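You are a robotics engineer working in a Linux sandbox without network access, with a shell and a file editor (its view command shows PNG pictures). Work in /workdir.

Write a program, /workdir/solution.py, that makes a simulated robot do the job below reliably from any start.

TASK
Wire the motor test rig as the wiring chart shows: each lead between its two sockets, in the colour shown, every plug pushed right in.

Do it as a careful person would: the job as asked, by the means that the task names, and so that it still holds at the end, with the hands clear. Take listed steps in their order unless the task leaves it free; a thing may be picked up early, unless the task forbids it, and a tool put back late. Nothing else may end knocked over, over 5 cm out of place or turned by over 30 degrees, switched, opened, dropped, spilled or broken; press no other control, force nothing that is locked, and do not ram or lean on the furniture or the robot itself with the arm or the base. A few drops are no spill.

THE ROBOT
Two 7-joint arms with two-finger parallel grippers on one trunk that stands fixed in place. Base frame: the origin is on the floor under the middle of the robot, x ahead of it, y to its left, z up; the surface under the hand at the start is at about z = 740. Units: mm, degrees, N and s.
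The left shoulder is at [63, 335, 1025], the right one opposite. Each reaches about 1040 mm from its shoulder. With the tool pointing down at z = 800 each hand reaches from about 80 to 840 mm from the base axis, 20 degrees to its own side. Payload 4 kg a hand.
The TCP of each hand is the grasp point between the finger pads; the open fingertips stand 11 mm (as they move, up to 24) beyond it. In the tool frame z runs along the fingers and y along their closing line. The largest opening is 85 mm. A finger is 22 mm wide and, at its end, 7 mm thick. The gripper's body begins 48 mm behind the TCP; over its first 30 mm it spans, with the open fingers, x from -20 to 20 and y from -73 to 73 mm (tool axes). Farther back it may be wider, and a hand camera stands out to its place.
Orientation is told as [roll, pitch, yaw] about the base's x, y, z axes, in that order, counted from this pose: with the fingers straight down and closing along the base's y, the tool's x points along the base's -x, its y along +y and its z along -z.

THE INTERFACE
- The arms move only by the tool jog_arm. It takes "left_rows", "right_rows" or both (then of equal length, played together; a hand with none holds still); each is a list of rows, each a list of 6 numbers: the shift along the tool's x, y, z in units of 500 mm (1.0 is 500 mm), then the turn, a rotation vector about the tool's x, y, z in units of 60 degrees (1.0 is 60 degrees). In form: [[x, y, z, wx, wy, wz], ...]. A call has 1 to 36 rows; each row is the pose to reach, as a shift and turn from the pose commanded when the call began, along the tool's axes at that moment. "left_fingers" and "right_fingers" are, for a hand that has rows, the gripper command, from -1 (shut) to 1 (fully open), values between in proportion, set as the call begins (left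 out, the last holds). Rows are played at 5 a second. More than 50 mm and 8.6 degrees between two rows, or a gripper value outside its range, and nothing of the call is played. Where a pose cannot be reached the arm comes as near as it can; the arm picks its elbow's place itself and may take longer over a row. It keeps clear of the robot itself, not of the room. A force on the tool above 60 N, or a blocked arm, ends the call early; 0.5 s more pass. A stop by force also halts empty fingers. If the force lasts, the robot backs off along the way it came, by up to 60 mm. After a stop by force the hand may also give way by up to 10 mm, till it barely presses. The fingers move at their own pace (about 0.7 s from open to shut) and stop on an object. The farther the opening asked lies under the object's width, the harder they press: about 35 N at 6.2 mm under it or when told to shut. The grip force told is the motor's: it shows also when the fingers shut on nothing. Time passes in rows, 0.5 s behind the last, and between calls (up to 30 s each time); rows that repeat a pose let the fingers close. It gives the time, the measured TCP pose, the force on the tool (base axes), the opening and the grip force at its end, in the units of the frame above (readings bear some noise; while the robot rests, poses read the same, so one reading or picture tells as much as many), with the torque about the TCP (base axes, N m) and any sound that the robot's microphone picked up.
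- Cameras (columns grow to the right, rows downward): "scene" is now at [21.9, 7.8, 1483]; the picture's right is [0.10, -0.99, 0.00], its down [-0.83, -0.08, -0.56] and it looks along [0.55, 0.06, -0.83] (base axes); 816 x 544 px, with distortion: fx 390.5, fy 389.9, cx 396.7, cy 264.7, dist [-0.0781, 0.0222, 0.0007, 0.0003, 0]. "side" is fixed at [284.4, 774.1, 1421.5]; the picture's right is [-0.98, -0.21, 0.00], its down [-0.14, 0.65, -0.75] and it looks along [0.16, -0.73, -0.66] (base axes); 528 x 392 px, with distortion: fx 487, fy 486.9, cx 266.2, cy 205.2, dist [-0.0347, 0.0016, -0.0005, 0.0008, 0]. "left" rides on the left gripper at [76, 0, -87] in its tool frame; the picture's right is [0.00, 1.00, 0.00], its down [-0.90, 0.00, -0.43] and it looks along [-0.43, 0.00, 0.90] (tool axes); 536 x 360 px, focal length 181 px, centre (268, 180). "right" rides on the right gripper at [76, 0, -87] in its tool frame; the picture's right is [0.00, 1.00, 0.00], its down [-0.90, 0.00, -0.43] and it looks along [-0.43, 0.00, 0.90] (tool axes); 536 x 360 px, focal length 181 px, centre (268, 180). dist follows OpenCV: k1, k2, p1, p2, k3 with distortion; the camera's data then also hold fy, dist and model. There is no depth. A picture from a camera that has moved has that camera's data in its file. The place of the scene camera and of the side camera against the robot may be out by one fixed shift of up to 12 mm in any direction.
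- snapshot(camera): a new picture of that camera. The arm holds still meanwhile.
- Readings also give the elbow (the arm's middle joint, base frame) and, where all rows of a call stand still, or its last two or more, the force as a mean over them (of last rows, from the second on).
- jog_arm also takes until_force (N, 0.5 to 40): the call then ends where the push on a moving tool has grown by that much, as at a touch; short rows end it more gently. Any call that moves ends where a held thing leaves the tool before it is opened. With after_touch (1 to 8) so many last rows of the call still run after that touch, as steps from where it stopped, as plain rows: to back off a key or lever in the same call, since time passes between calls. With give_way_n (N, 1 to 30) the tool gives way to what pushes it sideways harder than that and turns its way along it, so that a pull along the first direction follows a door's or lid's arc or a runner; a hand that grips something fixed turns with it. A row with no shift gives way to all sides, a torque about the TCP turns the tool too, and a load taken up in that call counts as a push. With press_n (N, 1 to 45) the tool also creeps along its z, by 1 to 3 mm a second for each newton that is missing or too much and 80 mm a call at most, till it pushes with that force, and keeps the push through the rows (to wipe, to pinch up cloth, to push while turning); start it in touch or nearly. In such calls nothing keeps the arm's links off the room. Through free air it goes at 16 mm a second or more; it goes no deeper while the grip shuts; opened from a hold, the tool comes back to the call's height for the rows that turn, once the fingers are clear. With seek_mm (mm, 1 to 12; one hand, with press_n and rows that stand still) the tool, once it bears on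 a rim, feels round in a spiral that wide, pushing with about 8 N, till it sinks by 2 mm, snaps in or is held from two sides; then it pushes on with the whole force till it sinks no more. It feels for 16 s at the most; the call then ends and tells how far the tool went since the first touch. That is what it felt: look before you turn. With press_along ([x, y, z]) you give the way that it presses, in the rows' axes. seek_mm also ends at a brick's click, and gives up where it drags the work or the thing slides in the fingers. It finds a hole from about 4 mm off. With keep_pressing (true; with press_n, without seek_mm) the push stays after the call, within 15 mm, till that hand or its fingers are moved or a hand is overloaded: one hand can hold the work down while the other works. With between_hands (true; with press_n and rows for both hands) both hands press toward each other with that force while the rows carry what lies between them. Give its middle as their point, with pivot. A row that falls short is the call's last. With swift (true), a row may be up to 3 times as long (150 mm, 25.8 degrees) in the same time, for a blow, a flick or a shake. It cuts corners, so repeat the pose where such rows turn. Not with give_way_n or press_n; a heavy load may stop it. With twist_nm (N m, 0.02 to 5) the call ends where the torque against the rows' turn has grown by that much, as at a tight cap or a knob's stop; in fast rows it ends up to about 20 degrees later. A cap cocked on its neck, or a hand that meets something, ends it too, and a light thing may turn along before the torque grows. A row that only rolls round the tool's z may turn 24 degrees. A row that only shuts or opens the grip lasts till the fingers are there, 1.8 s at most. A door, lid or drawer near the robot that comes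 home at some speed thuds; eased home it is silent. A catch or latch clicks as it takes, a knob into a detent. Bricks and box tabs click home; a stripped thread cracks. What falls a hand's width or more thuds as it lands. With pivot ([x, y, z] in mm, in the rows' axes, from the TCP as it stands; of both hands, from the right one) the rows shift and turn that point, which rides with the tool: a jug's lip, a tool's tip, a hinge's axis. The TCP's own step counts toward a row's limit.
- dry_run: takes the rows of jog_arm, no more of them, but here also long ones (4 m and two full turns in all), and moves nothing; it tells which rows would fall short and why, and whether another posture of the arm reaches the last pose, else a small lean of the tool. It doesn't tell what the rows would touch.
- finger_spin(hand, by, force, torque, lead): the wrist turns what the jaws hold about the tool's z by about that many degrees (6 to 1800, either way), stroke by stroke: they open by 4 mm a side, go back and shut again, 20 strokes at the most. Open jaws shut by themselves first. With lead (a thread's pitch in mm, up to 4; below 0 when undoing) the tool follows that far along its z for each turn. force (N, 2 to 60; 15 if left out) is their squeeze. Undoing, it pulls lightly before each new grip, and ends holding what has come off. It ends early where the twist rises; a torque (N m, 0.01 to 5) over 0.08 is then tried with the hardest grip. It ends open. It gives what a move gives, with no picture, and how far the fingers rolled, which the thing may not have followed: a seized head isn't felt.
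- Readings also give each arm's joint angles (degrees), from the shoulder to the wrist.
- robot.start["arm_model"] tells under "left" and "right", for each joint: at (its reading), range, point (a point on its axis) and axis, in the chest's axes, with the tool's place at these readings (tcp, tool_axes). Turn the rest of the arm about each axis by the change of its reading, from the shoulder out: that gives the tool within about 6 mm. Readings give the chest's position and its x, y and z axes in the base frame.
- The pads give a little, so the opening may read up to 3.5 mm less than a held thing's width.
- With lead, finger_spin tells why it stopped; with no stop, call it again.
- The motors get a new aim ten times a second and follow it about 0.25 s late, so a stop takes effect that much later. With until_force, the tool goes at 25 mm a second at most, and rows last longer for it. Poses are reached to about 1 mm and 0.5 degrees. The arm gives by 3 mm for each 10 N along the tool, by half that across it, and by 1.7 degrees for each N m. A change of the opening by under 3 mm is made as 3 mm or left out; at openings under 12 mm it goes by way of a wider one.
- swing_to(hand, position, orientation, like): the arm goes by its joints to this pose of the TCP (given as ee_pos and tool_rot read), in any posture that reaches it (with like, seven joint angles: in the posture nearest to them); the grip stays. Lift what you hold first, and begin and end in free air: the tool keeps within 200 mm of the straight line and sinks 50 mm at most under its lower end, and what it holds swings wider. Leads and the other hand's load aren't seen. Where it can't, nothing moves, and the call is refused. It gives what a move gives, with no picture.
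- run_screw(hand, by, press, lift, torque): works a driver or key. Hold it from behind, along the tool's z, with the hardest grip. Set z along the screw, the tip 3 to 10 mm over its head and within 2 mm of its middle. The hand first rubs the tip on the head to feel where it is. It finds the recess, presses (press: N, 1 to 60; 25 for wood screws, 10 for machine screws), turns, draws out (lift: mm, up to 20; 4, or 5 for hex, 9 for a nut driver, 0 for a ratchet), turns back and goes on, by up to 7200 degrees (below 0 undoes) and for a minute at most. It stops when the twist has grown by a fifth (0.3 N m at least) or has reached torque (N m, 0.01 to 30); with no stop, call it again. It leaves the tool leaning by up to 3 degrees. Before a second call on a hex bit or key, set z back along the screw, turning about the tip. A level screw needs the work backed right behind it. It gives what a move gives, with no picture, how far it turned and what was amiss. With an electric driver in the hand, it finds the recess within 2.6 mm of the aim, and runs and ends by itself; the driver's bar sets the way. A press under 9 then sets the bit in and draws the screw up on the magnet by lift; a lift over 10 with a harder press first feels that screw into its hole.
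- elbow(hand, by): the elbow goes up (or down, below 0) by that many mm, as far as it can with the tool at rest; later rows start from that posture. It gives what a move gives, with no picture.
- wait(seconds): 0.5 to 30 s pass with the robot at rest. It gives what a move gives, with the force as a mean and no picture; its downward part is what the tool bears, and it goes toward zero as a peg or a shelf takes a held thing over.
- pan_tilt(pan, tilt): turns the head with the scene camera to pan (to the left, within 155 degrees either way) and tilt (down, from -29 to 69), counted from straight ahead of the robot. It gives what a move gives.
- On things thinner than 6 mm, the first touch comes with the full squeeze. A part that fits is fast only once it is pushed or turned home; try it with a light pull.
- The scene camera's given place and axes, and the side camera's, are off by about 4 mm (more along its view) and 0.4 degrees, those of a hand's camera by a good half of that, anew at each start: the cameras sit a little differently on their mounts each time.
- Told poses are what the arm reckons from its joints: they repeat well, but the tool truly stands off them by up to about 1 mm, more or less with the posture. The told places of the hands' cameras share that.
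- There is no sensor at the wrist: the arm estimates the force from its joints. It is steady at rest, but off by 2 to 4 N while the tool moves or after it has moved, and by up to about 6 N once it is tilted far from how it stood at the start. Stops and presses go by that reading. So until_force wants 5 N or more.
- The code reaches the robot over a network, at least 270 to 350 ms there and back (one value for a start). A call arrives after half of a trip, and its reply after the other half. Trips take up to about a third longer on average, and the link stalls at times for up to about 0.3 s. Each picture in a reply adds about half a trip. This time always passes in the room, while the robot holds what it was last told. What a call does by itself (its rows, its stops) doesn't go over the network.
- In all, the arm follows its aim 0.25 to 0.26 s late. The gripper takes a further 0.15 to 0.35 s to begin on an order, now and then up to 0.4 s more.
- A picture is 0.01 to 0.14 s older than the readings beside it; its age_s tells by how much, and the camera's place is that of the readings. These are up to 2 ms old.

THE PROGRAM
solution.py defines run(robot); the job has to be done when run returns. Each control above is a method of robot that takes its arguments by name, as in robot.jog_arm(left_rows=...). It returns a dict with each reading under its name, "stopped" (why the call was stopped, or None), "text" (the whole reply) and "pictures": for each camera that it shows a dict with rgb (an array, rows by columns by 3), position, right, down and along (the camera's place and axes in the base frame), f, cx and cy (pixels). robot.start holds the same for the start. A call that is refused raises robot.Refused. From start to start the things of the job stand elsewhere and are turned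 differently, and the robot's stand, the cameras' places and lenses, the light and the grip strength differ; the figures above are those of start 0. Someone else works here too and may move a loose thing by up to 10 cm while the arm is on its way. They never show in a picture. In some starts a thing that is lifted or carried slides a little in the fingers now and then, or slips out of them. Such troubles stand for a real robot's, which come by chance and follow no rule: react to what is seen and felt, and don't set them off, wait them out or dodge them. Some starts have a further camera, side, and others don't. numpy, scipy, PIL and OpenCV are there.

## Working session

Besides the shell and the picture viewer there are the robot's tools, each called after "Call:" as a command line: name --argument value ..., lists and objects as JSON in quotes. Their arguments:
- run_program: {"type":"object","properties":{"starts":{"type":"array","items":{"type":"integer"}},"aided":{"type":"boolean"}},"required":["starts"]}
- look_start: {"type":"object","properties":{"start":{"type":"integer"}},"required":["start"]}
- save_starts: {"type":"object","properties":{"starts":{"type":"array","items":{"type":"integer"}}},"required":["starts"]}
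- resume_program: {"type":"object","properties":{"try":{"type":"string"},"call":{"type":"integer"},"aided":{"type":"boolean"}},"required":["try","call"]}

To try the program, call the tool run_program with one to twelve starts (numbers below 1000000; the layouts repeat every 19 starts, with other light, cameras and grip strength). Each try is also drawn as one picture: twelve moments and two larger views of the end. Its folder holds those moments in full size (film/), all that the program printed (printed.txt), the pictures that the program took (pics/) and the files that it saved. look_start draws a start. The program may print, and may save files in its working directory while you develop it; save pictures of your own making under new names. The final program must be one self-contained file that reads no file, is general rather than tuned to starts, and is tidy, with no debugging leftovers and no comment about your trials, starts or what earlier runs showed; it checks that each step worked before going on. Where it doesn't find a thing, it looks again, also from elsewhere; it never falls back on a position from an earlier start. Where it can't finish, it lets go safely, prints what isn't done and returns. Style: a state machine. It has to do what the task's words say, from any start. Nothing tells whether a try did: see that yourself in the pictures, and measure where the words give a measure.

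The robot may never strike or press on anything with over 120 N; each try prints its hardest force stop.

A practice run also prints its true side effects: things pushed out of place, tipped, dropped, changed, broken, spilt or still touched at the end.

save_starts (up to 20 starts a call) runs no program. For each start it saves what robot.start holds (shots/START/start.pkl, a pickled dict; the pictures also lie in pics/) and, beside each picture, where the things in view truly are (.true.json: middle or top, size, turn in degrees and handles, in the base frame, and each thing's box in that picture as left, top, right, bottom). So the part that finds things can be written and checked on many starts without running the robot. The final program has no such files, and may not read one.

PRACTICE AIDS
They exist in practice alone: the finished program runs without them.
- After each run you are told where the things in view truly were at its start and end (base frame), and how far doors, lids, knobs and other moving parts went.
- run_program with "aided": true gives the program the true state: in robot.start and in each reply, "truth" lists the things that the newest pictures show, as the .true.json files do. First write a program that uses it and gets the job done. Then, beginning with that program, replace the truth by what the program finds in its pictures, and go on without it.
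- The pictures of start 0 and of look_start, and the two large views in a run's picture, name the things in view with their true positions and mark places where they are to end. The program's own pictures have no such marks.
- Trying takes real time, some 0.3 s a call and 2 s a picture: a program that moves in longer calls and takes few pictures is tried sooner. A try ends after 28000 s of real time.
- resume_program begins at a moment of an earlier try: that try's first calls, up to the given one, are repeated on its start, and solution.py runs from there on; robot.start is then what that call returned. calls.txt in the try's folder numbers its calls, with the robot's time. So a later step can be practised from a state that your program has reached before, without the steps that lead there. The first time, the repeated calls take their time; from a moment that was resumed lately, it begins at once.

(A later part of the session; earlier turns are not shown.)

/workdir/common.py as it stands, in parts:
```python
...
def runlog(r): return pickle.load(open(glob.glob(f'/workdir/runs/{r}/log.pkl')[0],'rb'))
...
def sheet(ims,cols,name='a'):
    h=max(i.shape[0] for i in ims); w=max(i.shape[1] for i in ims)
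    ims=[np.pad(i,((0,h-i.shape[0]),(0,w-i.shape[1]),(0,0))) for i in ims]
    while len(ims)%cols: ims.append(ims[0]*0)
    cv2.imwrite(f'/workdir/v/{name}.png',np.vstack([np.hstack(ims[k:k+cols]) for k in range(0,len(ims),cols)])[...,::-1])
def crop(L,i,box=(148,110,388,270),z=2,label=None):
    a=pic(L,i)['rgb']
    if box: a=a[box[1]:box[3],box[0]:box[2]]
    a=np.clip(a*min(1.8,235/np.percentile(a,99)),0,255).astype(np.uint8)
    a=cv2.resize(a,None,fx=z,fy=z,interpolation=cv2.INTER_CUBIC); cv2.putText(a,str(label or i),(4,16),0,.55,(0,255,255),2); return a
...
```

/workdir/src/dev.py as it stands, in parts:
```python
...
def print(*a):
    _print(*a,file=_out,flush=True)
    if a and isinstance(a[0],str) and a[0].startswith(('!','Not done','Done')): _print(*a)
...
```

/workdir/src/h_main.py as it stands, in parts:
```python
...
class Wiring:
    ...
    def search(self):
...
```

Call:
run_program --starts '[2,3,4,5,6,7,8,9,10,11,12,13]' --aided true

```text
start 2: the program ran to its end; ended at 616 s after 282 calls; force stops 0; side effects: none; picture: runs/010_start2/film.png
truly, at the start (base frame, mm): yellow lead middle [496.0, 183.0, 748.0]; yellow plug middle [476.0, 80.0, 766.0], turned 90.0 degrees; yellow plug middle [516.0, 80.0, 766.0], turned 90.0 degrees; blue lead middle [576.0, 183.0, 748.0]; blue plug middle [556.0, 80.0, 766.0], turned 90.0 degrees; blue plug middle [596.0, 80.0, 766.0], turned 90.0 degrees; black lead middle [656.0, 183.0, 748.0]; black plug middle [636.0, 80.0, 766.0], turned 90.0 degrees; black plug middle [676.0, 80.0, 766.0], turned 90.0 degrees; red lead middle [736.0, 183.0, 748.0]; red plug middle [716.0, 80.0, 766.0], turned 90.0 degrees; red plug middle [756.0, 80.0, 766.0], turned 90.0 degrees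; yellow lead middle [496.0, -372.0, 748.0]; yellow plug middle [476.0, -270.0, 766.0], turned -90.0 degrees; yellow plug middle [516.0, -270.0, 766.0], turned -90.0 degrees; blue lead middle [576.0, -373.0, 748.0]
truly, at the end (base frame, mm): yellow lead middle [516.0, 95.0, 761.0]; yellow plug middle [520.0, -2.0, 783.0], turned 115.0 degrees; yellow plug middle [572.0, -3.0, 783.0], turned 114.0 degrees; blue lead middle [510.0, 52.0, 775.0]; blue plug middle [519.0, -46.0, 783.0], turned 113.0 degrees; blue plug middle [571.0, -47.0, 783.0], turned 117.0 degrees; black lead middle [594.0, 62.0, 767.0]; black plug middle [619.0, -48.0, 783.0], turned 91.0 degrees; black plug middle [664.0, -6.0, 783.0], turned 139.0 degrees; red lead middle [649.0, 21.0, 784.0]; red plug middle [663.0, -50.0, 783.0], turned 114.0 degrees; red plug middle [662.0, -100.0, 783.0], turned 125.0 degrees; yellow lead middle [517.0, -277.0, 766.0]; yellow plug middle [515.0, -202.0, 782.0], turned -116.0 degrees; yellow plug middle [568.0, -159.0, 783.0], turned -116.0 degrees; blue lead middle [508.0, -277.0, 763.0]
Done: every lead is wired.

start 3: the program ran to its end; ended at 624 s after 282 calls; force stops 0; side effects: none; picture: runs/010_start3/film.png
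truly, at the start (base frame, mm): yellow lead middle [446.0, 333.0, 748.0]; yellow plug middle [426.0, 230.0, 766.0], turned 90.0 degrees; yellow plug middle [466.0, 230.0, 766.0], turned 90.0 degrees; blue lead middle [526.0, 333.0, 748.0]; blue plug middle [506.0, 230.0, 766.0], turned 90.0 degrees; blue plug middle [546.0, 230.0, 766.0], turned 90.0 degrees; black lead middle [606.0, 333.0, 748.0]; black plug middle [586.0, 230.0, 766.0], turned 90.0 degrees; black plug middle [626.0, 230.0, 766.0], turned 90.0 degrees; red lead middle [686.0, 333.0, 748.0]; red plug middle [666.0, 230.0, 766.0], turned 90.0 degrees; red plug middle [706.0, 230.0, 766.0], turned 90.0 degrees; yellow lead middle [446.0, -222.0, 748.0]; yellow plug middle [426.0, -120.0, 766.0], turned -90.0 degrees; yellow plug middle [466.0, -120.0, 766.0], turned -90.0 degrees; blue lead middle [526.0, -223.0, 748.0]
truly, at the end (base frame, mm): yellow lead middle [489.0, 241.0, 762.0]; yellow plug middle [508.0, 148.0, 783.0], turned 118.0 degrees; yellow plug middle [560.0, 151.0, 783.0], turned 118.0 degrees; blue lead middle [504.0, 204.0, 769.0]; blue plug middle [510.0, 104.0, 783.0], turned 116.0 degrees; blue plug middle [562.0, 107.0, 783.0], turned 117.0 degrees; black lead middle [568.0, 215.0, 769.0]; black plug middle [610.0, 109.0, 783.0], turned 118.0 degrees; black plug middle [652.0, 156.0, 783.0], turned 120.0 degrees; red lead middle [633.0, 183.0, 782.0]; red plug middle [654.0, 112.0, 783.0], turned 117.0 degrees; red plug middle [657.0, 62.0, 783.0], turned 118.0 degrees; yellow lead middle [528.0, -126.0, 764.0]; yellow plug middle [519.0, -52.0, 783.0], turned -113.0 degrees; yellow plug middle [568.0, -5.0, 783.0], turned -109.0 degrees; blue lead middle [516.0, -128.0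, 764.0]
Done: every lead is wired.

start 4: the program ran to its end; ended at 1492 s after 533 calls; force stops 0; side effects: none; picture: runs/010_start4/film.png
truly, at the start (base frame, mm): yellow lead middle [496.0, 283.0, 748.0]; yellow plug middle [476.0, 180.0, 766.0], turned 90.0 degrees; yellow plug middle [516.0, 180.0, 766.0], turned 90.0 degrees; blue lead middle [576.0, 283.0, 748.0]; blue plug middle [556.0, 180.0, 766.0], turned 90.0 degrees; blue plug middle [596.0, 180.0, 766.0], turned 90.0 degrees; black lead middle [656.0, 283.0, 748.0]; black plug middle [636.0, 180.0, 766.0], turned 90.0 degrees; black plug middle [676.0, 180.0, 766.0], turned 90.0 degrees; red lead middle [736.0, 283.0, 748.0]; red plug middle [716.0, 180.0, 766.0], turned 90.0 degrees; red plug middle [756.0, 180.0, 766.0], turned 90.0 degrees; yellow lead middle [496.0, -272.0, 748.0]; yellow plug middle [476.0, -170.0, 766.0], turned -90.0 degrees; yellow plug middle [516.0, -170.0, 766.0], turned -90.0 degrees; blue lead middle [576.0, -273.0, 748.0]
truly, at the end (base frame, mm): yellow lead middle [586.0, 80.0, 779.0]; yellow plug middle [629.0, 153.0, 748.0], turned -113.0 degrees; yellow plug middle [689.0, 85.0, 780.0], turned -169.0 degrees; blue lead middle [517.0, 151.0, 782.0]; blue plug middle [563.0, 65.0, 780.0], turned 140.0 degrees; blue plug middle [596.0, 74.0, 781.0], turned 147.0 degrees; black lead middle [644.0, 180.0, 770.0]; black plug middle [649.0, 70.0, 781.0], turned 86.0 degrees; black plug middle [712.0, 101.0, 780.0], turned 104.0 degrees; red lead middle [641.0, 110.0, 792.0]; red plug middle [719.0, 62.0, 780.0], turned 154.0 degrees; red plug middle [710.0, 25.0, 781.0], turned 111.0 degrees; yellow lead middle [517.0, -140.0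, 767.0]; yellow plug middle [542.0, -77.0, 783.0], turned -119.0 degrees; yellow plug middle [597.0, -37.0, 783.0], turned -118.0 degrees; blue lead middle [506.0, -138.0, 768.0]
! no hole A+ 2.1
! no hole A+ 1.2
! no hole A+ 1.0
! no hole A+ 0.6
! no hole A+ 0.5
! put down A+
! lost A+ None [613.6 105.1 839.2]
! search A+
! no hole MOTOR 1 - 1.7
! no hole MOTOR 1 - 1.3
! no hole MOTOR 1 - 0.8
! no hole MOTOR 1 - 0.8
! no hole MOTOR 1 - 0.6
! put down MOTOR 1 -
! lost MOTOR 1 - None [558.6  67.3 838.2]
! search MOTOR 1 -
! no hole A- 2.0
! no hole A- 1.2
! no hole A- 0.7
! no hole A- 0.6
! no hole A- 0.7
! put down A-
! lost A- None [612.4  64.2 838.6]
! search A-
! no hole GND 1.7
! no hole GND 0.9
! no hole GND 0.8
! no hole GND 0.5
! no hole GND 0.5
! put down GND
! lost GND None [657.1  57.2 836.7]
! search GND
! no hole BATTERY - 1.4
! no hole BATTERY - 0.7
! no hole BATTERY - 0.6
! no hole BATTERY - 0.5
! no hole BATTERY - 0.2
! put down BATTERY -
! lost BATTERY - None [703.4  98.7 836.7]
! search BATTERY -
! no hole BATTERY + 1.9
! no hole BATTERY + 1.2
! no hole BATTERY + 0.9
! no hole BATTERY + 0.8
! no hole BATTERY + 0.5
! put down BATTERY +
! lost BATTERY + None [700.1  53.  836.4]
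! search BATTERY +
! no hole IN 1.5
! no hole IN 1.0
! no hole IN 0.8
! no hole IN 0.4
! no hole IN 0.4
! put down IN
! lost IN None [697.1   6.6 836.8]
! search IN
Not done: no plug is home in BATTERY -, BATTERY +, IN, GND, A+, A-, MOTOR 1 -

start 5: the program ran to its end; ended at 649 s after 283 calls; force stops 0; side effects: none; picture: runs/010_start5/film.png
truly, at the start (base frame, mm): yellow lead middle [396.0, 383.0, 748.0]; yellow plug middle [376.0, 280.0, 766.0], turned 90.0 degrees; yellow plug middle [416.0, 280.0, 766.0], turned 90.0 degrees; blue lead middle [476.0, 382.0, 748.0]; blue plug middle [456.0, 280.0, 766.0], turned 90.0 degrees; blue plug middle [496.0, 280.0, 766.0], turned 90.0 degrees; black lead middle [556.0, 383.0, 748.0]; black plug middle [536.0, 280.0, 766.0], turned 90.0 degrees; black plug middle [576.0, 280.0, 766.0], turned 90.0 degrees; red lead middle [636.0, 383.0, 748.0]; red plug middle [616.0, 280.0, 766.0], turned 90.0 degrees; red plug middle [656.0, 280.0, 766.0], turned 90.0 degrees; yellow lead middle [396.0, -173.0, 748.0]; yellow plug middle [376.0, -70.0, 766.0], turned -90.0 degrees; yellow plug middle [416.0, -70.0, 766.0], turned -90.0 degrees; blue lead middle [476.0, -173.0, 748.0]
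truly, at the end (base frame, mm): yellow lead middle [383.0, 292.0, 758.0]; yellow plug middle [397.0, 197.0, 783.0], turned 122.0 degrees; yellow plug middle [449.0, 202.0, 782.0], turned 119.0 degrees; blue lead middle [389.0, 253.0, 773.0]; blue plug middle [402.0, 153.0, 783.0], turned 120.0 degrees; blue plug middle [453.0, 159.0, 783.0], turned 117.0 degrees; black lead middle [464.0, 274.0, 765.0]; black plug middle [501.0, 164.0, 783.0], turned 119.0 degrees; black plug middle [540.0, 212.0, 783.0], turned 118.0 degrees; red lead middle [530.0, 240.0, 782.0]; red plug middle [545.0, 168.0, 783.0], turned 121.0 degrees; red plug middle [550.0, 118.0, 783.0], turned 121.0 degrees; yellow lead middle [430.0, -77.0, 766.0]; yellow plug middle [418.0, -2.0, 783.0], turned -111.0 degrees; yellow plug middle [465.0, 47.0, 783.0], turned -103.0 degrees; blue lead middle [419.0, -78.0, 763.0]
Done: every lead is wired.

start 6: the program ran to its end; ended at 598 s after 282 calls; force stops 0; side effects: none; picture: runs/010_start6/film.png
truly, at the start (base frame, mm): yellow lead middle [496.0, 283.0, 748.0]; yellow plug middle [476.0, 180.0, 766.0], turned 90.0 degrees; yellow plug middle [516.0, 180.0, 766.0], turned 90.0 degrees; blue lead middle [576.0, 283.0, 748.0]; blue plug middle [556.0, 180.0, 766.0], turned 90.0 degrees; blue plug middle [596.0, 180.0, 766.0], turned 90.0 degrees; black lead middle [656.0, 283.0, 748.0]; black plug middle [636.0, 180.0, 766.0], turned 90.0 degrees; black plug middle [676.0, 180.0, 766.0], turned 90.0 degrees; red lead middle [736.0, 283.0, 748.0]; red plug middle [716.0, 180.0, 766.0], turned 90.0 degrees; red plug middle [756.0, 180.0, 766.0], turned 90.0 degrees; yellow lead middle [496.0, -272.0, 748.0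]; yellow plug middle [476.0, -170.0, 766.0], turned -90.0 degrees; yellow plug middle [516.0, -170.0, 766.0], turned -90.0 degrees; blue lead middle [576.0, -273.0, 748.0]
truly, at the end (base frame, mm): yellow lead middle [506.0, 201.0, 760.0]; yellow plug middle [510.0, 102.0, 783.0], turned 117.0 degrees; yellow plug middle [562.0, 105.0, 783.0], turned 115.0 degrees; blue lead middle [500.0, 157.0, 774.0]; blue plug middle [512.0, 58.0, 783.0], turned 116.0 degrees; blue plug middle [564.0, 61.0, 783.0], turned 119.0 degrees; black lead middle [587.0, 176.0, 765.0]; black plug middle [612.0, 63.0, 783.0], turned 91.0 degrees; black plug middle [654.0, 109.0, 783.0], turned 119.0 degrees; red lead middle [642.0, 138.0, 783.0]; red plug middle [656.0, 65.0, 783.0], turned 117.0 degrees; red plug middle [659.0, 15.0, 783.0], turned 112.0 degrees; yellow lead middle [525.0, -172.0, 768.0]; yellow plug middle [520.0, -98.0, 783.0], turned -114.0 degrees; yellow plug middle [570.0, -51.0, 783.0], turned -114.0 degrees; blue lead middle [515.0, -173.0, 764.0]
Done: every lead is wired.

start 7: the program ran to its end; ended at 627 s after 286 calls; force stops 0; side effects: none; picture: runs/010_start7/film.png
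truly, at the start (base frame, mm): yellow lead middle [496.0, 333.0, 748.0]; yellow plug middle [476.0, 230.0, 766.0], turned 90.0 degrees; yellow plug middle [516.0, 230.0, 766.0], turned 90.0 degrees; blue lead middle [576.0, 333.0, 748.0]; blue plug middle [556.0, 230.0, 766.0], turned 90.0 degrees; blue plug middle [596.0, 230.0, 766.0], turned 90.0 degrees; black lead middle [656.0, 333.0, 748.0]; black plug middle [636.0, 230.0, 766.0], turned 90.0 degrees; black plug middle [676.0, 230.0, 766.0], turned 90.0 degrees; red lead middle [736.0, 333.0, 748.0]; red plug middle [716.0, 230.0, 766.0], turned 90.0 degrees; red plug middle [756.0, 230.0, 766.0], turned 90.0 degrees; yellow lead middle [496.0, -222.0, 748.0]; yellow plug middle [476.0, -120.0, 766.0], turned -90.0 degrees; yellow plug middle [516.0, -120.0, 766.0], turned -90.0 degrees; blue lead middle [576.0, -223.0, 748.0]
truly, at the end (base frame, mm): yellow lead middle [539.0, 261.0, 759.0]; yellow plug middle [548.0, 169.0, 782.0], turned 114.0 degrees; yellow plug middle [600.0, 164.0, 782.0], turned 125.0 degrees; blue lead middle [539.0, 221.0, 769.0]; blue plug middle [544.0, 125.0, 783.0], turned 111.0 degrees; blue plug middle [596.0, 120.0, 783.0], turned 112.0 degrees; black lead middle [613.0, 224.0, 769.0]; black plug middle [643.0, 115.0, 783.0], turned 115.0 degrees; black plug middle [691.0, 155.0, 783.0], turned 111.0 degrees; red lead middle [674.0, 184.0, 782.0]; red plug middle [687.0, 111.0, 783.0], turned 117.0 degrees; red plug middle [682.0, 61.0, 783.0], turned 110.0 degrees; yellow lead middle [510.0, -98.0, 765.0]; yellow plug middle [529.0, -30.0, 783.0], turned -120.0 degrees; yellow plug middle [585.0, 9.0, 783.0], turned -120.0 degrees; blue lead middle [500.0, -98.0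, 766.0]
! top MOTOR 1 + True 1.0
Done: every lead is wired.

start 8: the program ran to its end; ended at 652 s after 281 calls; force stops 0; side effects: none; picture: runs/010_start8/film.png
truly, at the start (base frame, mm): yellow lead middle [396.0, 383.0, 748.0]; yellow plug middle [376.0, 280.0, 766.0], turned 90.0 degrees; yellow plug middle [416.0, 280.0, 766.0], turned 90.0 degrees; blue lead middle [476.0, 383.0, 748.0]; blue plug middle [456.0, 280.0, 766.0], turned 90.0 degrees; blue plug middle [496.0, 280.0, 766.0], turned 90.0 degrees; black lead middle [556.0, 383.0, 748.0]; black plug middle [536.0, 280.0, 766.0], turned 90.0 degrees; black plug middle [576.0, 280.0, 766.0], turned 90.0 degrees; red lead middle [636.0, 383.0, 748.0]; red plug middle [616.0, 280.0, 766.0], turned 90.0 degrees; red plug middle [656.0, 280.0, 766.0], turned 90.0 degrees; yellow lead middle [396.0, -172.0, 748.0]; yellow plug middle [376.0, -70.0, 766.0], turned -90.0 degrees; yellow plug middle [416.0, -70.0, 766.0], turned -90.0 degrees; blue lead middle [476.0, -173.0, 748.0]
truly, at the end (base frame, mm): yellow lead middle [438.0, 259.0, 779.0]; yellow plug middle [443.0, 174.0, 780.0], turned 59.0 degrees; yellow plug middle [505.0, 226.0, 783.0], turned 77.0 degrees; blue lead middle [436.0, 279.0, 780.0]; blue plug middle [451.0, 184.0, 783.0], turned 115.0 degrees; blue plug middle [503.0, 182.0, 783.0], turned 112.0 degrees; black lead middle [516.0, 287.0, 770.0]; black plug middle [551.0, 181.0, 783.0], turned 114.0 degrees; black plug middle [597.0, 223.0, 783.0], turned 117.0 degrees; red lead middle [579.0, 252.0, 782.0]; red plug middle [595.0, 179.0, 783.0], turned 117.0 degrees; red plug middle [594.0, 129.0, 783.0], turned 113.0 degrees; yellow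 lead middle [454.0, -50.0, 767.0]; yellow plug middle [446.0, 28.0, 783.0], turned -98.0 degrees; yellow plug middle [500.0, 70.0, 783.0], turned -115.0 degrees; blue lead middle [441.0, -49.0, 767.0]
Done: every lead is wired.

start 9: the program ran to its end; ended at 645 s after 283 calls; force stops 0; side effects: none; picture: runs/010_start9/film.png
truly, at the start (base frame, mm): yellow lead middle [396.0, 333.0, 748.0]; yellow plug middle [376.0, 230.0, 766.0], turned 90.0 degrees; yellow plug middle [416.0, 230.0, 766.0], turned 90.0 degrees; blue lead middle [476.0, 333.0, 748.0]; blue plug middle [456.0, 230.0, 766.0], turned 90.0 degrees; blue plug middle [496.0, 230.0, 766.0], turned 90.0 degrees; black lead middle [556.0, 333.0, 748.0]; black plug middle [536.0, 230.0, 766.0], turned 90.0 degrees; black plug middle [576.0, 230.0, 766.0], turned 90.0 degrees; red lead middle [636.0, 333.0, 748.0]; red plug middle [616.0, 230.0, 766.0], turned 90.0 degrees; red plug middle [656.0, 230.0, 766.0], turned 90.0 degrees; yellow lead middle [396.0, -222.0, 748.0]; yellow plug middle [376.0, -120.0, 766.0], turned -90.0 degrees; yellow plug middle [416.0, -120.0, 766.0], turned -90.0 degrees; blue lead middle [476.0, -223.0, 748.0]
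truly, at the end (base frame, mm): yellow lead middle [438.0, 236.0, 763.0]; yellow plug middle [455.0, 143.0, 783.0], turned 117.0 degrees; yellow plug middle [507.0, 143.0, 783.0], turned 115.0 degrees; blue lead middle [453.0, 199.0, 769.0]; blue plug middle [455.0, 99.0, 783.0], turned 114.0 degrees; blue plug middle [507.0, 99.0, 783.0], turned 116.0 degrees; black lead middle [519.0, 207.0, 769.0]; black plug middle [555.0, 99.0, 783.0], turned 117.0 degrees; black plug middle [599.0, 143.0, 783.0], turned 113.0 degrees; red lead middle [584.0, 171.0, 782.0]; red plug middle [599.0, 99.0, 783.0], turned 116.0 degrees; red plug middle [599.0, 49.0, 783.0], turned 113.0 degrees; yellow lead middle [452.0, -129.0, 767.0]; yellow plug middle [455.0, -57.0, 783.0], turned -116.0 degrees; yellow plug middle [507.0, -13.0, 783.0], turned -133.0 degrees; blue lead middle [446.0, -132.0, 763.0]
Done: every lead is wired.

start 10: the program ran to its end; ended at 585 s after 282 calls; force stops 0; side effects: none; picture: runs/010_start10/film.png
truly, at the start (base frame, mm): yellow lead middle [496.0, 283.0, 748.0]; yellow plug middle [476.0, 180.0, 766.0], turned 90.0 degrees; yellow plug middle [516.0, 180.0, 766.0], turned 90.0 degrees; blue lead middle [576.0, 283.0, 748.0]; blue plug middle [556.0, 180.0, 766.0], turned 90.0 degrees; blue plug middle [596.0, 180.0, 766.0], turned 90.0 degrees; black lead middle [656.0, 283.0, 748.0]; black plug middle [636.0, 180.0, 766.0], turned 90.0 degrees; black plug middle [676.0, 180.0, 766.0], turned 90.0 degrees; red lead middle [736.0, 283.0, 748.0]; red plug middle [716.0, 180.0, 766.0], turned 90.0 degrees; red plug middle [756.0, 180.0, 766.0], turned 90.0 degrees; yellow lead middle [496.0, -272.0,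 748.0]; yellow plug middle [476.0, -170.0, 766.0], turned -90.0 degrees; yellow plug middle [516.0, -170.0, 766.0], turned -90.0 degrees; blue lead middle [576.0, -273.0, 748.0]
truly, at the end (base frame, mm): yellow lead middle [571.0, 198.0, 760.0]; yellow plug middle [578.0, 103.0, 783.0], turned 114.0 degrees; yellow plug middle [630.0, 100.0, 782.0], turned 113.0 degrees; blue lead middle [581.0, 160.0, 771.0]; blue plug middle [575.0, 59.0, 783.0], turned 112.0 degrees; blue plug middle [627.0, 56.0, 783.0], turned 113.0 degrees; black lead middle [643.0, 162.0, 770.0]; black plug middle [675.0, 53.0, 783.0], turned 117.0 degrees; black plug middle [722.0, 95.0, 783.0], turned 119.0 degrees; red lead middle [697.0, 123.0, 782.0]; red plug middle [719.0, 51.0, 783.0], turned 109.0 degrees; red plug middle [716.0, 1.0, 783.0], turned 115.0 degrees; yellow lead middle [570.0, -172.0, 765.0]; yellow plug middle [566.0, -97.0, 783.0], turned -119.0 degrees; yellow plug middle [621.0, -56.0, 783.0], turned -117.0 degrees; blue lead middle [556.0, -172.0, 763.0]
Done: every lead is wired.

start 11: the program ran to its end; ended at 668 s after 291 calls; force stops 0; side effects: none; picture: runs/010_start11/film.png
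truly, at the start (base frame, mm): yellow lead middle [496.0, 283.0, 748.0]; yellow plug middle [476.0, 180.0, 766.0], turned 90.0 degrees; yellow plug middle [516.0, 180.0, 766.0], turned 90.0 degrees; blue lead middle [576.0, 282.0, 748.0]; blue plug middle [556.0, 180.0, 766.0], turned 90.0 degrees; blue plug middle [596.0, 180.0, 766.0], turned 90.0 degrees; black lead middle [656.0, 283.0, 748.0]; black plug middle [636.0, 180.0, 766.0], turned 90.0 degrees; black plug middle [676.0, 180.0, 766.0], turned 90.0 degrees; red lead middle [736.0, 283.0, 748.0]; red plug middle [716.0, 180.0, 766.0], turned 90.0 degrees; red plug middle [756.0, 180.0, 766.0], turned 90.0 degrees; yellow lead middle [496.0, -273.0, 748.0]; yellow plug middle [476.0, -170.0, 766.0], turned -90.0 degrees; yellow plug middle [516.0, -170.0, 766.0], turned -90.0 degrees; blue lead middle [576.0, -273.0, 748.0]
truly, at the end (base frame, mm): yellow lead middle [521.0, 204.0, 760.0]; yellow plug middle [527.0, 109.0, 783.0], turned 112.0 degrees; yellow plug middle [579.0, 104.0, 783.0], turned 112.0 degrees; blue lead middle [523.0, 163.0, 769.0]; blue plug middle [523.0, 66.0, 783.0], turned 110.0 degrees; blue plug middle [574.0, 60.0, 783.0], turned 107.0 degrees; black lead middle [600.0, 168.0, 766.0]; black plug middle [622.0, 56.0, 783.0], turned 109.0 degrees; black plug middle [670.0, 95.0, 783.0], turned 108.0 degrees; red lead middle [655.0, 125.0, 783.0]; red plug middle [666.0, 51.0, 783.0], turned 112.0 degrees; red plug middle [661.0, 2.0, 783.0], turned 110.0 degrees; yellow lead middle [497.0, -160.0, 765.0]; yellow plug middle [507.0, -90.0, 783.0], turned -120.0 degrees; yellow plug middle [563.0, -51.0, 783.0], turned -136.0 degrees; blue lead middle [482.0, -159.0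, 764.0]
! top A- True 1.3
! no hole B+ -4.9
Done: every lead is wired.

start 12: the program ran to its end; ended at 588 s after 281 calls; force stops 0; side effects: none; picture: runs/010_start12/film.png
truly, at the start (base frame, mm): yellow lead middle [446.0, 283.0, 748.0]; yellow plug middle [426.0, 180.0, 766.0], turned 90.0 degrees; yellow plug middle [466.0, 180.0, 766.0], turned 90.0 degrees; blue lead middle [526.0, 282.0, 748.0]; blue plug middle [506.0, 180.0, 766.0], turned 90.0 degrees; blue plug middle [546.0, 180.0, 766.0], turned 90.0 degrees; black lead middle [606.0, 283.0, 748.0]; black plug middle [586.0, 180.0, 766.0], turned 90.0 degrees; black plug middle [626.0, 180.0, 766.0], turned 90.0 degrees; red lead middle [686.0, 283.0, 748.0]; red plug middle [666.0, 180.0, 766.0], turned 90.0 degrees; red plug middle [706.0, 180.0, 766.0], turned 90.0 degrees; yellow lead middle [446.0, -273.0, 748.0]; yellow plug middle [426.0, -170.0, 766.0], turned -90.0 degrees; yellow plug middle [466.0, -170.0, 766.0], turned -90.0 degrees; blue lead middle [526.0, -273.0, 748.0]
truly, at the end (base frame, mm): yellow lead middle [476.0, 203.0, 760.0]; yellow plug middle [485.0, 107.0, 783.0], turned 115.0 degrees; yellow plug middle [537.0, 107.0, 783.0], turned 119.0 degrees; blue lead middle [479.0, 161.0, 769.0]; blue plug middle [485.0, 63.0, 783.0], turned 116.0 degrees; blue plug middle [537.0, 63.0, 783.0], turned 111.0 degrees; black lead middle [547.0, 169.0, 768.0]; black plug middle [585.0, 62.0, 783.0], turned 116.0 degrees; black plug middle [629.0, 106.0, 783.0], turned 118.0 degrees; red lead middle [614.0, 135.0, 782.0]; red plug middle [629.0, 62.0, 783.0], turned 114.0 degrees; red plug middle [628.0, 12.0, 783.0], turned 113.0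 degrees; yellow lead middle [489.0, -169.0, 768.0]; yellow plug middle [484.0, -93.0, 783.0], turned -115.0 degrees; yellow plug middle [536.0, -49.0, 783.0], turned -114.0 degrees; blue lead middle [478.0, -169.0, 764.0]
Done: every lead is wired.

start 13: the program ran to its end; ended at 643 s after 281 calls; force stops 0; side effects: none; picture: runs/010_start13/film.png
truly, at the start (base frame, mm): yellow lead middle [446.0, 183.0, 748.0]; yellow plug middle [426.0, 80.0, 766.0], turned 90.0 degrees; yellow plug middle [466.0, 80.0, 766.0], turned 90.0 degrees; blue lead middle [526.0, 183.0, 748.0]; blue plug middle [506.0, 80.0, 766.0], turned 90.0 degrees; blue plug middle [546.0, 80.0, 766.0], turned 90.0 degrees; black lead middle [606.0, 183.0, 748.0]; black plug middle [586.0, 80.0, 766.0], turned 90.0 degrees; black plug middle [626.0, 80.0, 766.0], turned 90.0 degrees; red lead middle [686.0, 183.0, 748.0]; red plug middle [666.0, 80.0, 766.0], turned 90.0 degrees; red plug middle [706.0, 80.0, 766.0], turned 90.0 degrees; yellow lead middle [446.0, -372.0, 748.0]; yellow plug middle [426.0, -270.0, 766.0], turned -90.0 degrees; yellow plug middle [466.0, -270.0, 766.0], turned -90.0 degrees; blue lead middle [526.0, -373.0, 748.0]
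truly, at the end (base frame, mm): yellow lead middle [480.0, 92.0, 762.0]; yellow plug middle [496.0, -1.0, 783.0], turned 118.0 degrees; yellow plug middle [548.0, -2.0, 783.0], turned 116.0 degrees; blue lead middle [494.0, 55.0, 769.0]; blue plug middle [495.0, -45.0, 783.0], turned 115.0 degrees; blue plug middle [547.0, -46.0, 783.0], turned 114.0 degrees; black lead middle [559.0, 61.0, 769.0]; black plug middle [595.0, -46.0, 783.0], turned 116.0 degrees; black plug middle [640.0, -3.0, 783.0], turned 116.0 degrees; red lead middle [617.0, 24.0, 782.0]; red plug middle [639.0, -47.0, 783.0], turned 119.0 degrees; red plug middle [639.0, -97.0, 783.0], turned 120.0 degrees; yellow lead middle [495.0, -276.0, 768.0]; yellow plug middle [493.0, -201.0, 783.0], turned -116.0 degrees; yellow plug middle [546.0, -158.0, 783.0], turned -115.0 degrees; blue lead middle [485.0, -276.0, 763.0]
Done: every lead is wired.
```

```bash
cd /workdir && head -75 runs/010_start4/log.txt | cut -c1-230; echo; grep -n -A32 "===== find MOTOR 1 +" runs/010_start8/log.txt | cut -c1-230
```

```text
===== study_chart None
  #1 3.9 l [349.7, 479.9, 1029.7] [0.0, -0.1, 80.0] F [-0.2, 0.6, -0.7] o 85.2 j7 115  
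  #2 swing_to left [350.0, 480.0, 1030.0] [0.0, 0.0, 80.0] [-27.0, 5.0, 0.0, 105.0, 0.0, 70.0, 127.0]
  #3 12.0 r [349.9, -480.2, 1029.2] [0.0, 0.0, -80.2] F [0.2, 0.2, 0.9] o 85.2 j7 126  
  #4 swing_to right [350.0, -480.0, 1030.0] [0.0, 0.0, -80.0] [-27.0, 5.0, 0.0, 105.0, 0.0, 70.0, 127.0]
  #5 snapshot scene
chart None 14.119445025920868 [607.   10.  775.   -4.5] 8
===== survey None
  #6 24.2 l [647.1, 130.3, 904.8] [0.2, 0.1, 30.3] F [-0.2, -0.3, -2.6] o 85.2 j7 122  
  #7 snapshot left
[607.96   4.34 773.54  -4.  ] 13
  #8 27.2 l [617.9, 34.8, 863.0] [-0.2, 20.0, 44.8] F [0.2, 0.0, -2.9] o 85.2 j7 110  
  #9 snapshot left
[608.77   4.97 772.83  -3.9 ] 14
  #10 30.6 l [593.4, 66.5, 853.2] [20.0, -0.1, 69.7] F [0.8, 0.8, -1.4] o 85.2 j7 81  
  #11 snapshot left
[608.8    7.11 771.99  -3.91] 10
  #12 33.8 l [629.2, 182.7, 902.0] [0.0, 0.1, 90.1] F [0.7, -0.4, -1.8] o 85.2 j7 70  
  #13 snapshot left
[608.64   7.98 773.41  -4.02] 7
mount [ 2.8  -1.47 -1.   -0.14  0.2  -0.03] [605.43   6.81 773.46  -3.89] white [202.71 172.58 164.34]
[473.09 181.11 756.46] [754.38 179.64 756.46] ['yellow', 'blue', 'black', 'red'] [0.68 0.6  0.82 0.84 0.84 0.79 0.77 0.84]
===== choose None
===== find MOTOR 1 +
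  #14 38.8 l [479.7, 193.4, 838.2] [0.2, 0.2, 60.2] F [0.9, -0.6, -1.7] o 26.8 j7 90 {'fingers': -0.36} 
  #15 snapshot left
plug [473.47 180.9  756.46] [ 0.38 -0.21  0.  ] 0.76 cord 90.0
===== pick MOTOR 1 +
  #16 41.3 l [474.4, 181.3, 820.5] [-0.2, -0.1, 39.9] F [0.1, 0.1, -1.6] o 26.8 j7 102  
  #17 43.2 l [473.3, 180.4, 793.2] [-0.1, -0.1, 39.9] F [0.0, 0.4, -0.7] o 26.8 j7 101  
  #18 44.9 l [473.8, 179.8, 793.6] [0.1, -0.4, 39.9] F [2.0, -1.3, -1.1] o 12.8 j7 100 {'fingers': -1.0} 
hold [-0.19  0.   37.14] 0.0
===== carry MOTOR 1 +
  #19 48.3 l [560.1, 110.9, 869.1] [-0.1, 0.2, 61.1] F [-0.8, -0.2, -1.9] o 12.8 j7 85  
===== aim MOTOR 1 +
  #20 snapshot left
aim 11 [ 0.34 -0.05 -0.22 -0.  ] (array([-0.62,  2.13, -0.03]), -0.1)
  #21 51.5 l [562.0, 108.5, 835.0] [-0.1, 0.2, 61.1] F [0.1, -1.5, -1.9] o 12.8 j7 84 {'l_force': 12} 
  #22 snapshot left
aim 11 [ 0.1   0.06 -0.25 -0.01] (array([-0.62, -0.  , -0.04]), -0.1)
===== insert MOTOR 1 +
  #23 53.4 l [562.0, 108.7, 830.4] [0.6, 0.2, 61.1] F [0.8, -0.7, -1.6] o 12.8 j7 84 {'l_force': 12} 
  #24 55.7 l [562.1, 108.7, 823.0] [-0.1, 0.2, 61.1] F [-0.6, 0.3, -0.8] o 12.8 j7 84 {'l_force': 6} row 7 (left): the force on the tool changed by as much as wa
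touch 2.3
  #25 58.8 l [561.7, 108.8, 814.4] [0.4, -0.4, 61.1] F [1.0, 0.1, -0.6] o 12.8 j7 83 {'press_n': 10, 'seek_mm': 4} went : [-0.1, -0.3, -5.4] | row 2 (left): it sank and bears again, or is held from two s
sought 10.9 False
  #26 61.2 l [562.1, 108.8, 809.3] [0.6, -0.3, 61.1] F [-0.3, 0.5, 19.8] o 12.8 j7 83 {'press_n': 20, 'e_way_n': 1} heard: snap
RESULT MOTOR 1 + True 15.9 miss [-0.85  0.01  0.  ] bias [0. 0. 0.]
  #27 63.1 l [562.0, 108.9, 809.4] [0.5, -0.3, 61.2] F [0.8, -0.7, -1.6] o 27.6 j7 83 {'fingers': -0.36} 
  #28 64.7 l [559.9, 110.1, 845.3] [1.7, -0.3, 61.1] F [-0.5, -0.7, -1.3] o 27.6 j7 84  
===== choose MOTOR 1 +
===== find A+
  #29 67.0 l [520.1, 193.8, 837.4] [-0.1, -0.1, 60.2] F [0.0, -0.4, -1.3] o 27.6 j7 90 {'fingers': -0.36} 
  #30 snapshot left
plug [514.99 179.88 756.46] [ 1.71 -1.02  0.  ] 0.61 cord 340.0
===== pick A+
  #31 70.0 l [514.8, 179.6, 821.6] [-0.1, 0.0, 20.1] F [-0.8, 0.8, -0.9] o 27.6 j7 119  
  #32 71.8 l [515.1, 179.2, 793.5] [-0.2, 0.0, 20.1] F [0.8, -0.8, -0.7] o 28.1 j7 118  
  #33 73.8 l [517.3, 179.1, 794.5] [0.0, -0.1, 19.9] F [2.6, -2.7, 1.1] o 12.8 j7 118 {'fingers': -1.0} 
hold [ 1.98  0.   38.04] 0.0
===== carry A+
  #34 77.6 l [611.4, 109.6, 868.2] [0.3, 0.2, 64.9] F [-0.3, 0.9, -0.8] o 12.8 j7 84  heard: pop
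===== aim A+
  #35 snapshot left
aim 0 [0. 0. 0. 0.] (array([-1.45,  1.92, -0.09]), -0.2)
  #36 80.7 l [615.0, 107.0, 836.4] [-0.1, 0.1, 65.1] F [0.1, -0.2, -2.3] o 12.8 j7 83 {'l_force': 12} 
  #37 snapshot left
aim 0 [0. 0. 0. 0.] (array([ 0.  , -0.39,  0.  ]), -0.0)
===== insert A+
  #38 82.7 l [613.6, 106.6, 831.8] [-0.1, 0.1, 65.1] F [0.1, 0.4, -1.1] o 12.8 j7 83 {'l_force': 12} 
  #39 85.2 l [613.8, 106.9, 824.8] [0.0, 0.1, 65.1] F [0.1, -0.4, 0.3] o 12.8 j7 83 {'l_force': 6} row 8 (left): the force on the tool changed by as much as wa
touch 1.6
  #40 102.6 l [614.5, 106.0, 824.3] [-0.2, 0.0, 64.9] F [-0.1, 1.4, 7.2] o 12.8 j7 83 {'press_n': 10, 'seek_mm': 4} went : [0.3, -0.7, -0.1]
sought 2.1 False
! no hole A+ 2.1

24:===== find MOTOR 1 +
25-  #14 40.4 l [380.7, 295.4, 838.0] [0.1, 0.0, 60.0] F [-0.3, 0.2, 1.4] o 26.9 j7 107 {'fingers': -0.36} 
26-  #15 snapshot left
27-plug [374.88 282.17 756.91] [ 0.52 -0.09  0.  ] 0.73 cord 90.0
28-===== pick MOTOR 1 +
29-  #16 43.0 l [375.5, 282.0, 821.7] [0.0, -0.3, 35.0] F [-0.9, 0.0, 0.4] o 26.9 j7 124  
30-  #17 44.8 l [374.7, 282.1, 792.7] [-0.1, 0.2, 35.0] F [-1.4, -0.8, 0.1] o 26.9 j7 122  
31-  #18 46.3 l [375.2, 281.7, 792.9] [-0.2, 0.2, 35.0] F [0.1, -2.4, 0.4] o 12.9 j7 122 {'fingers': -1.0} 
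32-hold [-0.13  0.   35.99] 0.0
33-===== carry MOTOR 1 +
34-  #19 49.5 l [448.2, 224.4, 868.7] [-0.1, 0.1, 58.7] F [-0.6, 1.4, 0.1] o 12.9 j7 100  
35-===== aim MOTOR 1 +
36-  #20 snapshot left
37-aim 12 [-0.05 -0.17 -0.07 -0.  ] (array([-1.  ,  2.09, -0.05]), -0.2)
38-  #21 52.7 l [449.7, 223.5, 835.2] [-0.1, 0.1, 59.2] F [0.3, 0.0, 0.5] o 12.9 j7 99 {'l_force': 12} 
39-  #22 snapshot left
40-aim 11 [0.01 0.15 0.09 0.01] (array([-0.4 , -0.76, -0.01]), -0.1)
41-===== insert MOTOR 1 +
42-  #23 54.7 l [449.3, 223.2, 829.9] [0.2, 0.5, 59.2] F [-0.6, 0.3, -0.4] o 12.9 j7 99 {'l_force': 12} 
43-  #24 56.8 l [449.8, 223.3, 822.6] [0.2, 0.5, 59.2] F [-0.3, 0.2, 0.9] o 12.9 j7 99 {'l_force': 6} row 6 (left): the force on the tool changed by as much as wa
44-touch 2.3
45-  #25 60.6 l [449.7, 223.9, 813.6] [0.4, -0.5, 59.1] F [-0.7, 0.5, 0.1] o 12.9 j7 97 {'press_n': 10, 'seek_mm': 4} went : [-0.6, 0.4, -8.9] | row 2 (left): it sank and bears again, or is held from two s
46-sought 11.3 False
47-  #26 63.1 l [449.9, 224.1, 808.4] [0.8, -0.1, 59.1] F [-1.1, 0.7, 18.2] o 12.9 j7 98 {'press_n': 20, 'e_way_n': 1} heard: snap
48-RESULT MOTOR 1 + True 16.5 miss [-1.12  0.02  0.  ] bias [0. 0. 0.]
49-  #27 65.3 l [449.9, 224.0, 808.5] [0.8, -0.1, 59.1] F [-0.3, 0.6, -0.5] o 26.9 j7 98 {'fingers': -0.36} 
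50-  #28 67.0 l [448.3, 224.7, 849.3] [1.5, 0.0, 59.1] F [-0.5, 0.2, -1.4] o 26.9 j7 98  
51-===== choose MOTOR 1 +
52-===== find A+
53-  #29 69.3 l [422.1, 295.4, 838.5] [0.0, 0.1, 60.0] F [-0.7, 0.2, 0.7] o 26.9 j7 107 {'fingers': -0.36} 
54-  #30 snapshot left
55-plug [415.98 281.71 756.91] [ 1.45 -0.49  0.  ] 0.65 cord None
56-===== pick A+
```

```bash
cd /workdir && for s in 2 3 5 6 7 8 9 10 11 12 13; do echo "S$s"; grep -E "^(mount)" runs/010_start$s/log.txt; grep RESULT runs/010_start$s/log.txt | python -c "
import sys,re,numpy as np
np.set_printoptions(suppress=True,precision=1,linewidth=200)
R=[re.search(r'(True|False) (\S+) miss \[(.*?)\] bias \[(.*?)\]',l).groups() for l in sys.stdin]
m=np.array([r[2].split() for r in R],float); b=np.array([r[3].split() for r in R],float)
print(' sunk',np.array([r[1] for r in R],float)); print(' x',(m+b)[:,0]); print(' y',(m+b)[:,1])"; done
```

```text
S2
mount [-0.68  1.32 -0.73 -0.1  -0.09 -0.15] [ 570.74 -103.13  774.2    -1.55] white [254.39 228.81 227.27]
mount [-2.39  1.72  2.15 -0.08 -0.04  0.03] [ 570.94 -102.52  774.45   -1.42] white [229.13 197.45 189.61]
 sunk [17.4 16.3 16.3 15.9 16.7 17.3 16.  16.1 15.9 16.6 17.5 16.5 16.7 17.5 16.5 16.5]
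 x [-0.8 -0.3 -1.2 -0.7 -0.8 -1.9 -0.2 -1.4 -0.8 -0.9 -1.3 -1.4 -0.6 -0.1 -1.  -0.9]
 y [-0.2  0.   0.7  0.9  1.3  0.7 -0.   0.2 -0.   0.3 -0.1  0.5  0.3 -0.6  0.1  0.1]
S3
mount [ 0.76  0.99  3.34 -0.32 -0.2  -0.3 ] [563.54  50.73 774.25   3.03] white [241.68 202.12 192.63]
mount [ 3.61  0.04 -2.28 -0.01  0.05  0.07] [564.14  50.54 773.92   3.1 ] white [201.29 176.31 173.79]
 sunk [16.6 17.2 16.7 16.1 16.3 16.1 16.5 16.4 16.2 16.1 16.4 16.3 16.2 16.2 16.1 16.3]
 x [-0.7 -0.9 -1.4 -0.8 -1.3 -0.6 -1.7 -0.7 -0.6 -0.8 -0.4 -1.  -0.9 -0.9 -0.  -0.3]
 y [ 0.3  1.3  0.8  0.2  0.5  0.9  0.8 -0.4 -0.4  0.1 -0.5  0.9 -0.3  0.3  0.1  0.5]
S5
mount [ 3.22 -0.03 -2.73  0.19  0.06 -0.08] [460.76 103.37 773.66   6.07] white [204.01 180.67 191.05]
mount [ 0.56 -0.92 -2.11 -0.06 -0.12 -0.12] [460.01 104.02 774.32   6.08] white [200.   168.65 171.92]
 sunk [17.8 16.6 16.6 16.5 16.  16.7 16.1 16.2 16.3 16.9 16.2 16.9 16.5 17.1 16.4 16.9]
 x [-0.7 -1.2 -1.3 -0.7 -1.  -1.1 -0.6 -0.4 -0.3 -0.9 -0.8 -0.6 -0.2 -0.6 -1.1 -0.1]
 y [ 0.3  0.2 -0.9  0.4  0.5  0.2  0.  -0.3  0.3  0.5 -0.1 -0.1  0.7 -0.   0.4  1. ]
S6
mount [ 0.59  0.65 -3.36 -0.02 -0.27  0.22] [568.44   5.16 774.14   2.69] white [196.34 167.11 167.35]
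mount [ 3.33 -2.12 -1.49 -0.44 -0.2  -0.29] [568.59   6.12 774.63   2.61] white [155.38 136.37 139.53]
 sunk [16.6 16.6 16.6 16.3 16.4 16.5 16.8 17.2 16.2 17.1 16.5 16.6 16.7 16.  16.7 16.5]
 x [-1.1 -1.2 -1.4 -0.8 -1.7 -0.7 -1.4 -1.4 -0.6 -0.5 -1.2 -1.1 -1.2 -1.1 -1.  -1.5]
 y [ 0.1  0.4  0.3  0.7  0.3  0.4  1.   0.3  0.1  0.7  0.3  0.1 -0.7 -0.9 -0.1 -0.2]
S7
mount [-0.97  0.9   0.33  0.05  0.18 -0.04] [591.97  64.59 774.45  -5.32] white [175.04 158.1  160.88]
mount [ 1.87  0.29  0.18  0.05 -0.13  0.04] [591.63  64.   773.5   -5.37] white [186.4  162.15 164.36]
 sunk [ 9.9 16.8 16.5 16.3 17.2 16.7 17.4 17.1 16.6 16.4 16.4 16.3 16.4 16.8 16.5 16.3]
 x [-2.9 -1.2 -0.9 -0.6 -1.8  0.1 -1.1 -1.6 -0.7 -1.7 -0.3 -0.6  0.3 -0.8 -0.9 -0.9]
 y [ 0.7  0.   0.  -0.2 -0.   0.5 -0.2 -0.2  0.5  0.4  0.5 -0.  -0.4 -0.3 -0.2  0.4]
S8
mount [ 0.97  3.14  0.6  -0.02 -0.01 -0.07] [499.3  123.94 773.91  -0.88] white [211.38 185.64 179.73]
mount [2.79 1.71 0.72 0.02 0.16 0.15] [500.16 125.81 772.59  -1.74] white [234.93 201.06 194.54]
 sunk [16.5 16.3 16.6 16.2 16.5 16.7 16.8 16.4 16.3 16.9 17.1 16.2 16.5 17.3 16.3 16.4]
 x [-1.1 -0.9 -2.3 -1.3 -1.2 -1.7 -1.6 -1.4 -0.2 -0.9 -1.  -0.2 -0.6 -0.9 -0.8 -1.2]
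 y [ 0.   0.4 -0.6  0.4  0.1  0.5  0.8  0.5 -0.6 -0.4  0.3  0.6  1.  -0.4  0.6  0.6]
S9
mount [-1.73  2.53  3.19 -0.01  0.02 -0.15] [508.26  42.35 774.38   0.02] white [205.14 205.97 223.95]
mount [ 1.6   0.2   1.67 -0.1   0.27  0.  ] [508.02  42.94 773.38  -0.05] white [210.23 189.25 196.2 ]
 sunk [16.2 16.6 16.5 16.7 17.  16.3 16.3 16.5 16.3 17.1 16.7 16.8 17.1 16.2 16.7 16.8]
 x [-1.2 -1.1 -1.2 -0.9 -1.7 -1.2 -1.1 -1.1 -1.1 -1.6 -1.7 -0.8 -0.8 -1.  -0.5 -0.5]
 y [ 0.3  0.2  0.1  0.  -0.4 -0.2  2.   0.1  0.1 -0.   0.3 -0.2 -0.4  0.7  0.9  0.1]
S10
mount [ 0.03  0.69 -1.42  0.01  0.13  0.18] [625.41  -0.22 774.08  -3.32] white [233.23 193.5  184.68]
mount [ 2.37  1.48 -2.55  0.16  0.18 -0.04] [625.52   0.79 773.86  -3.34] white [206.31 180.23 178.79]
 sunk [16.6 16.5 16.2 16.8 16.6 16.9 16.8 15.9 16.6 16.4 16.4 16.6 16.6 16.5 16.6 16.4]
 x [-1.2 -0.7 -1.2 -1.2 -1.6 -0.9 -1.2 -1.  -1.7 -1.1 -0.5 -1.1 -1.1 -0.2 -1.  -0.8]
 y [ 0.   0.6  0.3 -0.   0.5  0.4  0.3  0.4 -0.2  0.1  0.7 -0.9 -0.  -0.1 -0.1  0.5]
S11
mount [ 0.12  1.2  -0.21 -0.14  0.19  0.02] [569.33   3.85 774.    -5.6 ] white [159.78 143.15 145.11]
mount [ 1.76  1.82  3.99 -0.09 -0.04 -0.07] [569.73   3.5  773.86  -5.75] white [152.98 128.33 124.26]
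 sunk [16.5 16.6 15.9 10.6 16.4 16.3 16.3 16.4 16.2 13.9 16.1 16.3 16.8 16.6 16.4 15.8]
 x [-0.9 -1.4 -1.   3.1 -1.2 -0.6 -1.  -1.1 -0.8  0.8 -0.5 -1.3 -1.3 -0.5 -1.3 -0.9]
 y [ 0.4 -0.  -0.2 -0.5  0.   0.   0.2 -0.  -0.2 -0.6  0.3  0.2  0.6  0.3  0.3  0.1]
S12
mount [-1.61 -1.11 -1.08 -0.22  0.18 -0.13] [537.91   6.   774.55  -0.23] white [190.05 169.87 173.09]
mount [ 1.29  2.1  -5.21 -0.07  0.03 -0.11] [536.56   6.11 773.57  -0.33] white [236.06 201.88 199.09]
 sunk [16.5 17.4 16.8 16.4 16.5 16.8 16.6 16.9 16.6 16.4 16.3 16.7 16.3 16.4 16.1 16.4]
 x [-1.2 -2.9 -1.8 -0.8 -1.5 -1.4 -1.1 -1.1 -1.5 -1.6 -0.1 -1.3 -0.8 -0.5 -0.1 -0.9]
 y [ 0.5 -0.4  0.2  0.9  0.6 -0.7  0.3  0.9  0.3 -0.5  0.5  0.3  0.   0.1  0.1 -0. ]
S13
mount [ 1.09 -1.06 -1.76  0.34 -0.15 -0.06] [ 547.61 -102.4   774.22   -0.77] white [179.19 157.71 159.64]
mount [-1.32  1.66  1.6   0.11 -0.01  0.07] [ 547.83 -102.35  773.72   -0.81] white [188.53 163.8  164.72]
 sunk [16.7 16.2 16.  16.3 16.1 16.8 17.  16.8 16.2 16.3 16.6 16.7 16.2 16.2 16.3 16.1]
 x [-1.4 -1.  -0.7 -0.6 -0.8 -0.8 -0.4  0.1 -0.6 -0.9 -0.3 -0.6 -0.2 -0.6 -0.7 -0.3]
 y [ 0.7  0.4  0.5  1.7  0.1  0.6  0.1  0.3  0.7  0.2  0.9 -0.2  0.6  0.2 -0.1  0.4]
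```

```bash
cd /workdir && python - <<'E'
from common import *
L=runlog('010_start4'); M=runlog('010_start8')
sheet([crop(L,i,None,1) for i in (22,30,35)]+[crop(M,i,None,1) for i in (22,30,35)],3)
for X in (L,M):
  for i in (22,30,35):
    print(i,[(t['name'],t['centre'],t.get('tilt')) for t in X[i][2]['truth'] if 'yellow plug' in t['name'] or 'plug' not in t['name'] and 'lead' not in t['name']])
E
sed -n 56,72p runs/010_start8/log.txt | cut -c1-200; grep -c "pop" runs/010_start*/log.txt
```

```text
22 [('yellow plug', [563.0, 110.0, 809.0], 1), ('yellow plug', [517.0, 180.0, 766.0], 0), ('yellow plug', [476.0, -170.0, 766.0], 0), ('yellow plug', [516.0, -170.0, 766.0], 0)]
30 [('yellow plug', [563.0, 110.0, 783.0], 1), ('yellow plug', [517.0, 180.0, 767.0], 1), ('yellow plug', [476.0, -170.0, 766.0], 0), ('yellow plug', [516.0, -170.0, 766.0], 0)]
35 [('yellow plug', [624.0, 141.0, 781.0], 90), ('yellow plug', [611.0, 109.0, 841.0], 2), ('yellow plug', [476.0, -170.0, 766.0], 0), ('yellow plug', [516.0, -170.0, 766.0], 0)]
22 [('yellow plug', [450.0, 223.0, 809.0], 1), ('yellow plug', [416.0, 280.0, 766.0], 0), ('yellow plug', [376.0, -70.0, 766.0], 0), ('yellow plug', [416.0, -70.0, 766.0], 0)]
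30 [('yellow plug', [449.0, 224.0, 783.0], 1), ('yellow plug', [416.0, 280.0, 766.0], 0), ('yellow plug', [376.0, -70.0, 766.0], 0), ('yellow plug', [416.0, -70.0, 766.0], 0)]
35 [('yellow plug', [450.0, 224.0, 783.0], 1), ('yellow plug', [501.0, 223.0, 842.0], 2), ('yellow plug', [376.0, -70.0, 766.0], 0), ('yellow plug', [416.0, -70.0, 766.0], 0)]
===== pick A+
  #31 71.3 l [416.0, 282.6, 821.4] [0.0, 0.1, 60.0] F [0.0, 0.7, 0.5] o 26.9 j7 104  
  #32 73.1 l [416.0, 280.9, 793.1] [0.0, 0.1, 60.0] F [-0.9, 0.0, 0.5] o 26.9 j7 103  
  #33 74.6 l [416.3, 280.8, 793.4] [-0.1, 0.1, 60.0] F [-0.6, -0.3, 1.1] o 12.9 j7 103 {'fingers': -1.0} 
hold [-0.69  0.   36.49] 0.0
===== carry A+
  #34 78.0 l [500.9, 223.7, 868.9] [0.0, 0.1, 60.0] F [-0.7, -0.6, -0.9] o 12.9 j7 100  
===== aim A+
  #35 snapshot left
aim 9 [-0.07 -0.19 -0.13  0.02] (array([0.4 , 1.33, 0.02]), 0.1)
  #36 81.2 l [501.4, 223.6, 835.4] [0.0, -0.3, 60.0] F [-0.3, -0.3, 0.8] o 12.9 j7 99 {'l_force': 12} 
  #37 snapshot left
aim 9 [ 0.16 -0.04 -0.09  0.01] (array([-0.19, -0.38,  0.  ]), -0.1)
===== insert A+
  #38 83.2 l [501.8, 223.5, 829.9] [0.0, -0.3, 60.0] F [-0.6, -0.5, 0.2] o 12.9 j7 99 {'l_force': 12} 
  #39 85.9 l [501.6, 223.6, 819.6] [0.0, 0.4, 60.0] F [-1.5, -0.1, 4.4] o 12.9 j7 100 {'l_force': 6} 
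touch 5.7
runs/010_start10/log.txt:0
runs/010_start11/log.txt:0
runs/010_start12/log.txt:0
runs/010_start13/log.txt:0
runs/010_start2/log.txt:0
runs/010_start3/log.txt:0
runs/010_start4/log.txt:1
runs/010_start5/log.txt:0
runs/010_start6/log.txt:0
runs/010_start7/log.txt:0
runs/010_start8/log.txt:1
runs/010_start9/log.txt:0
```

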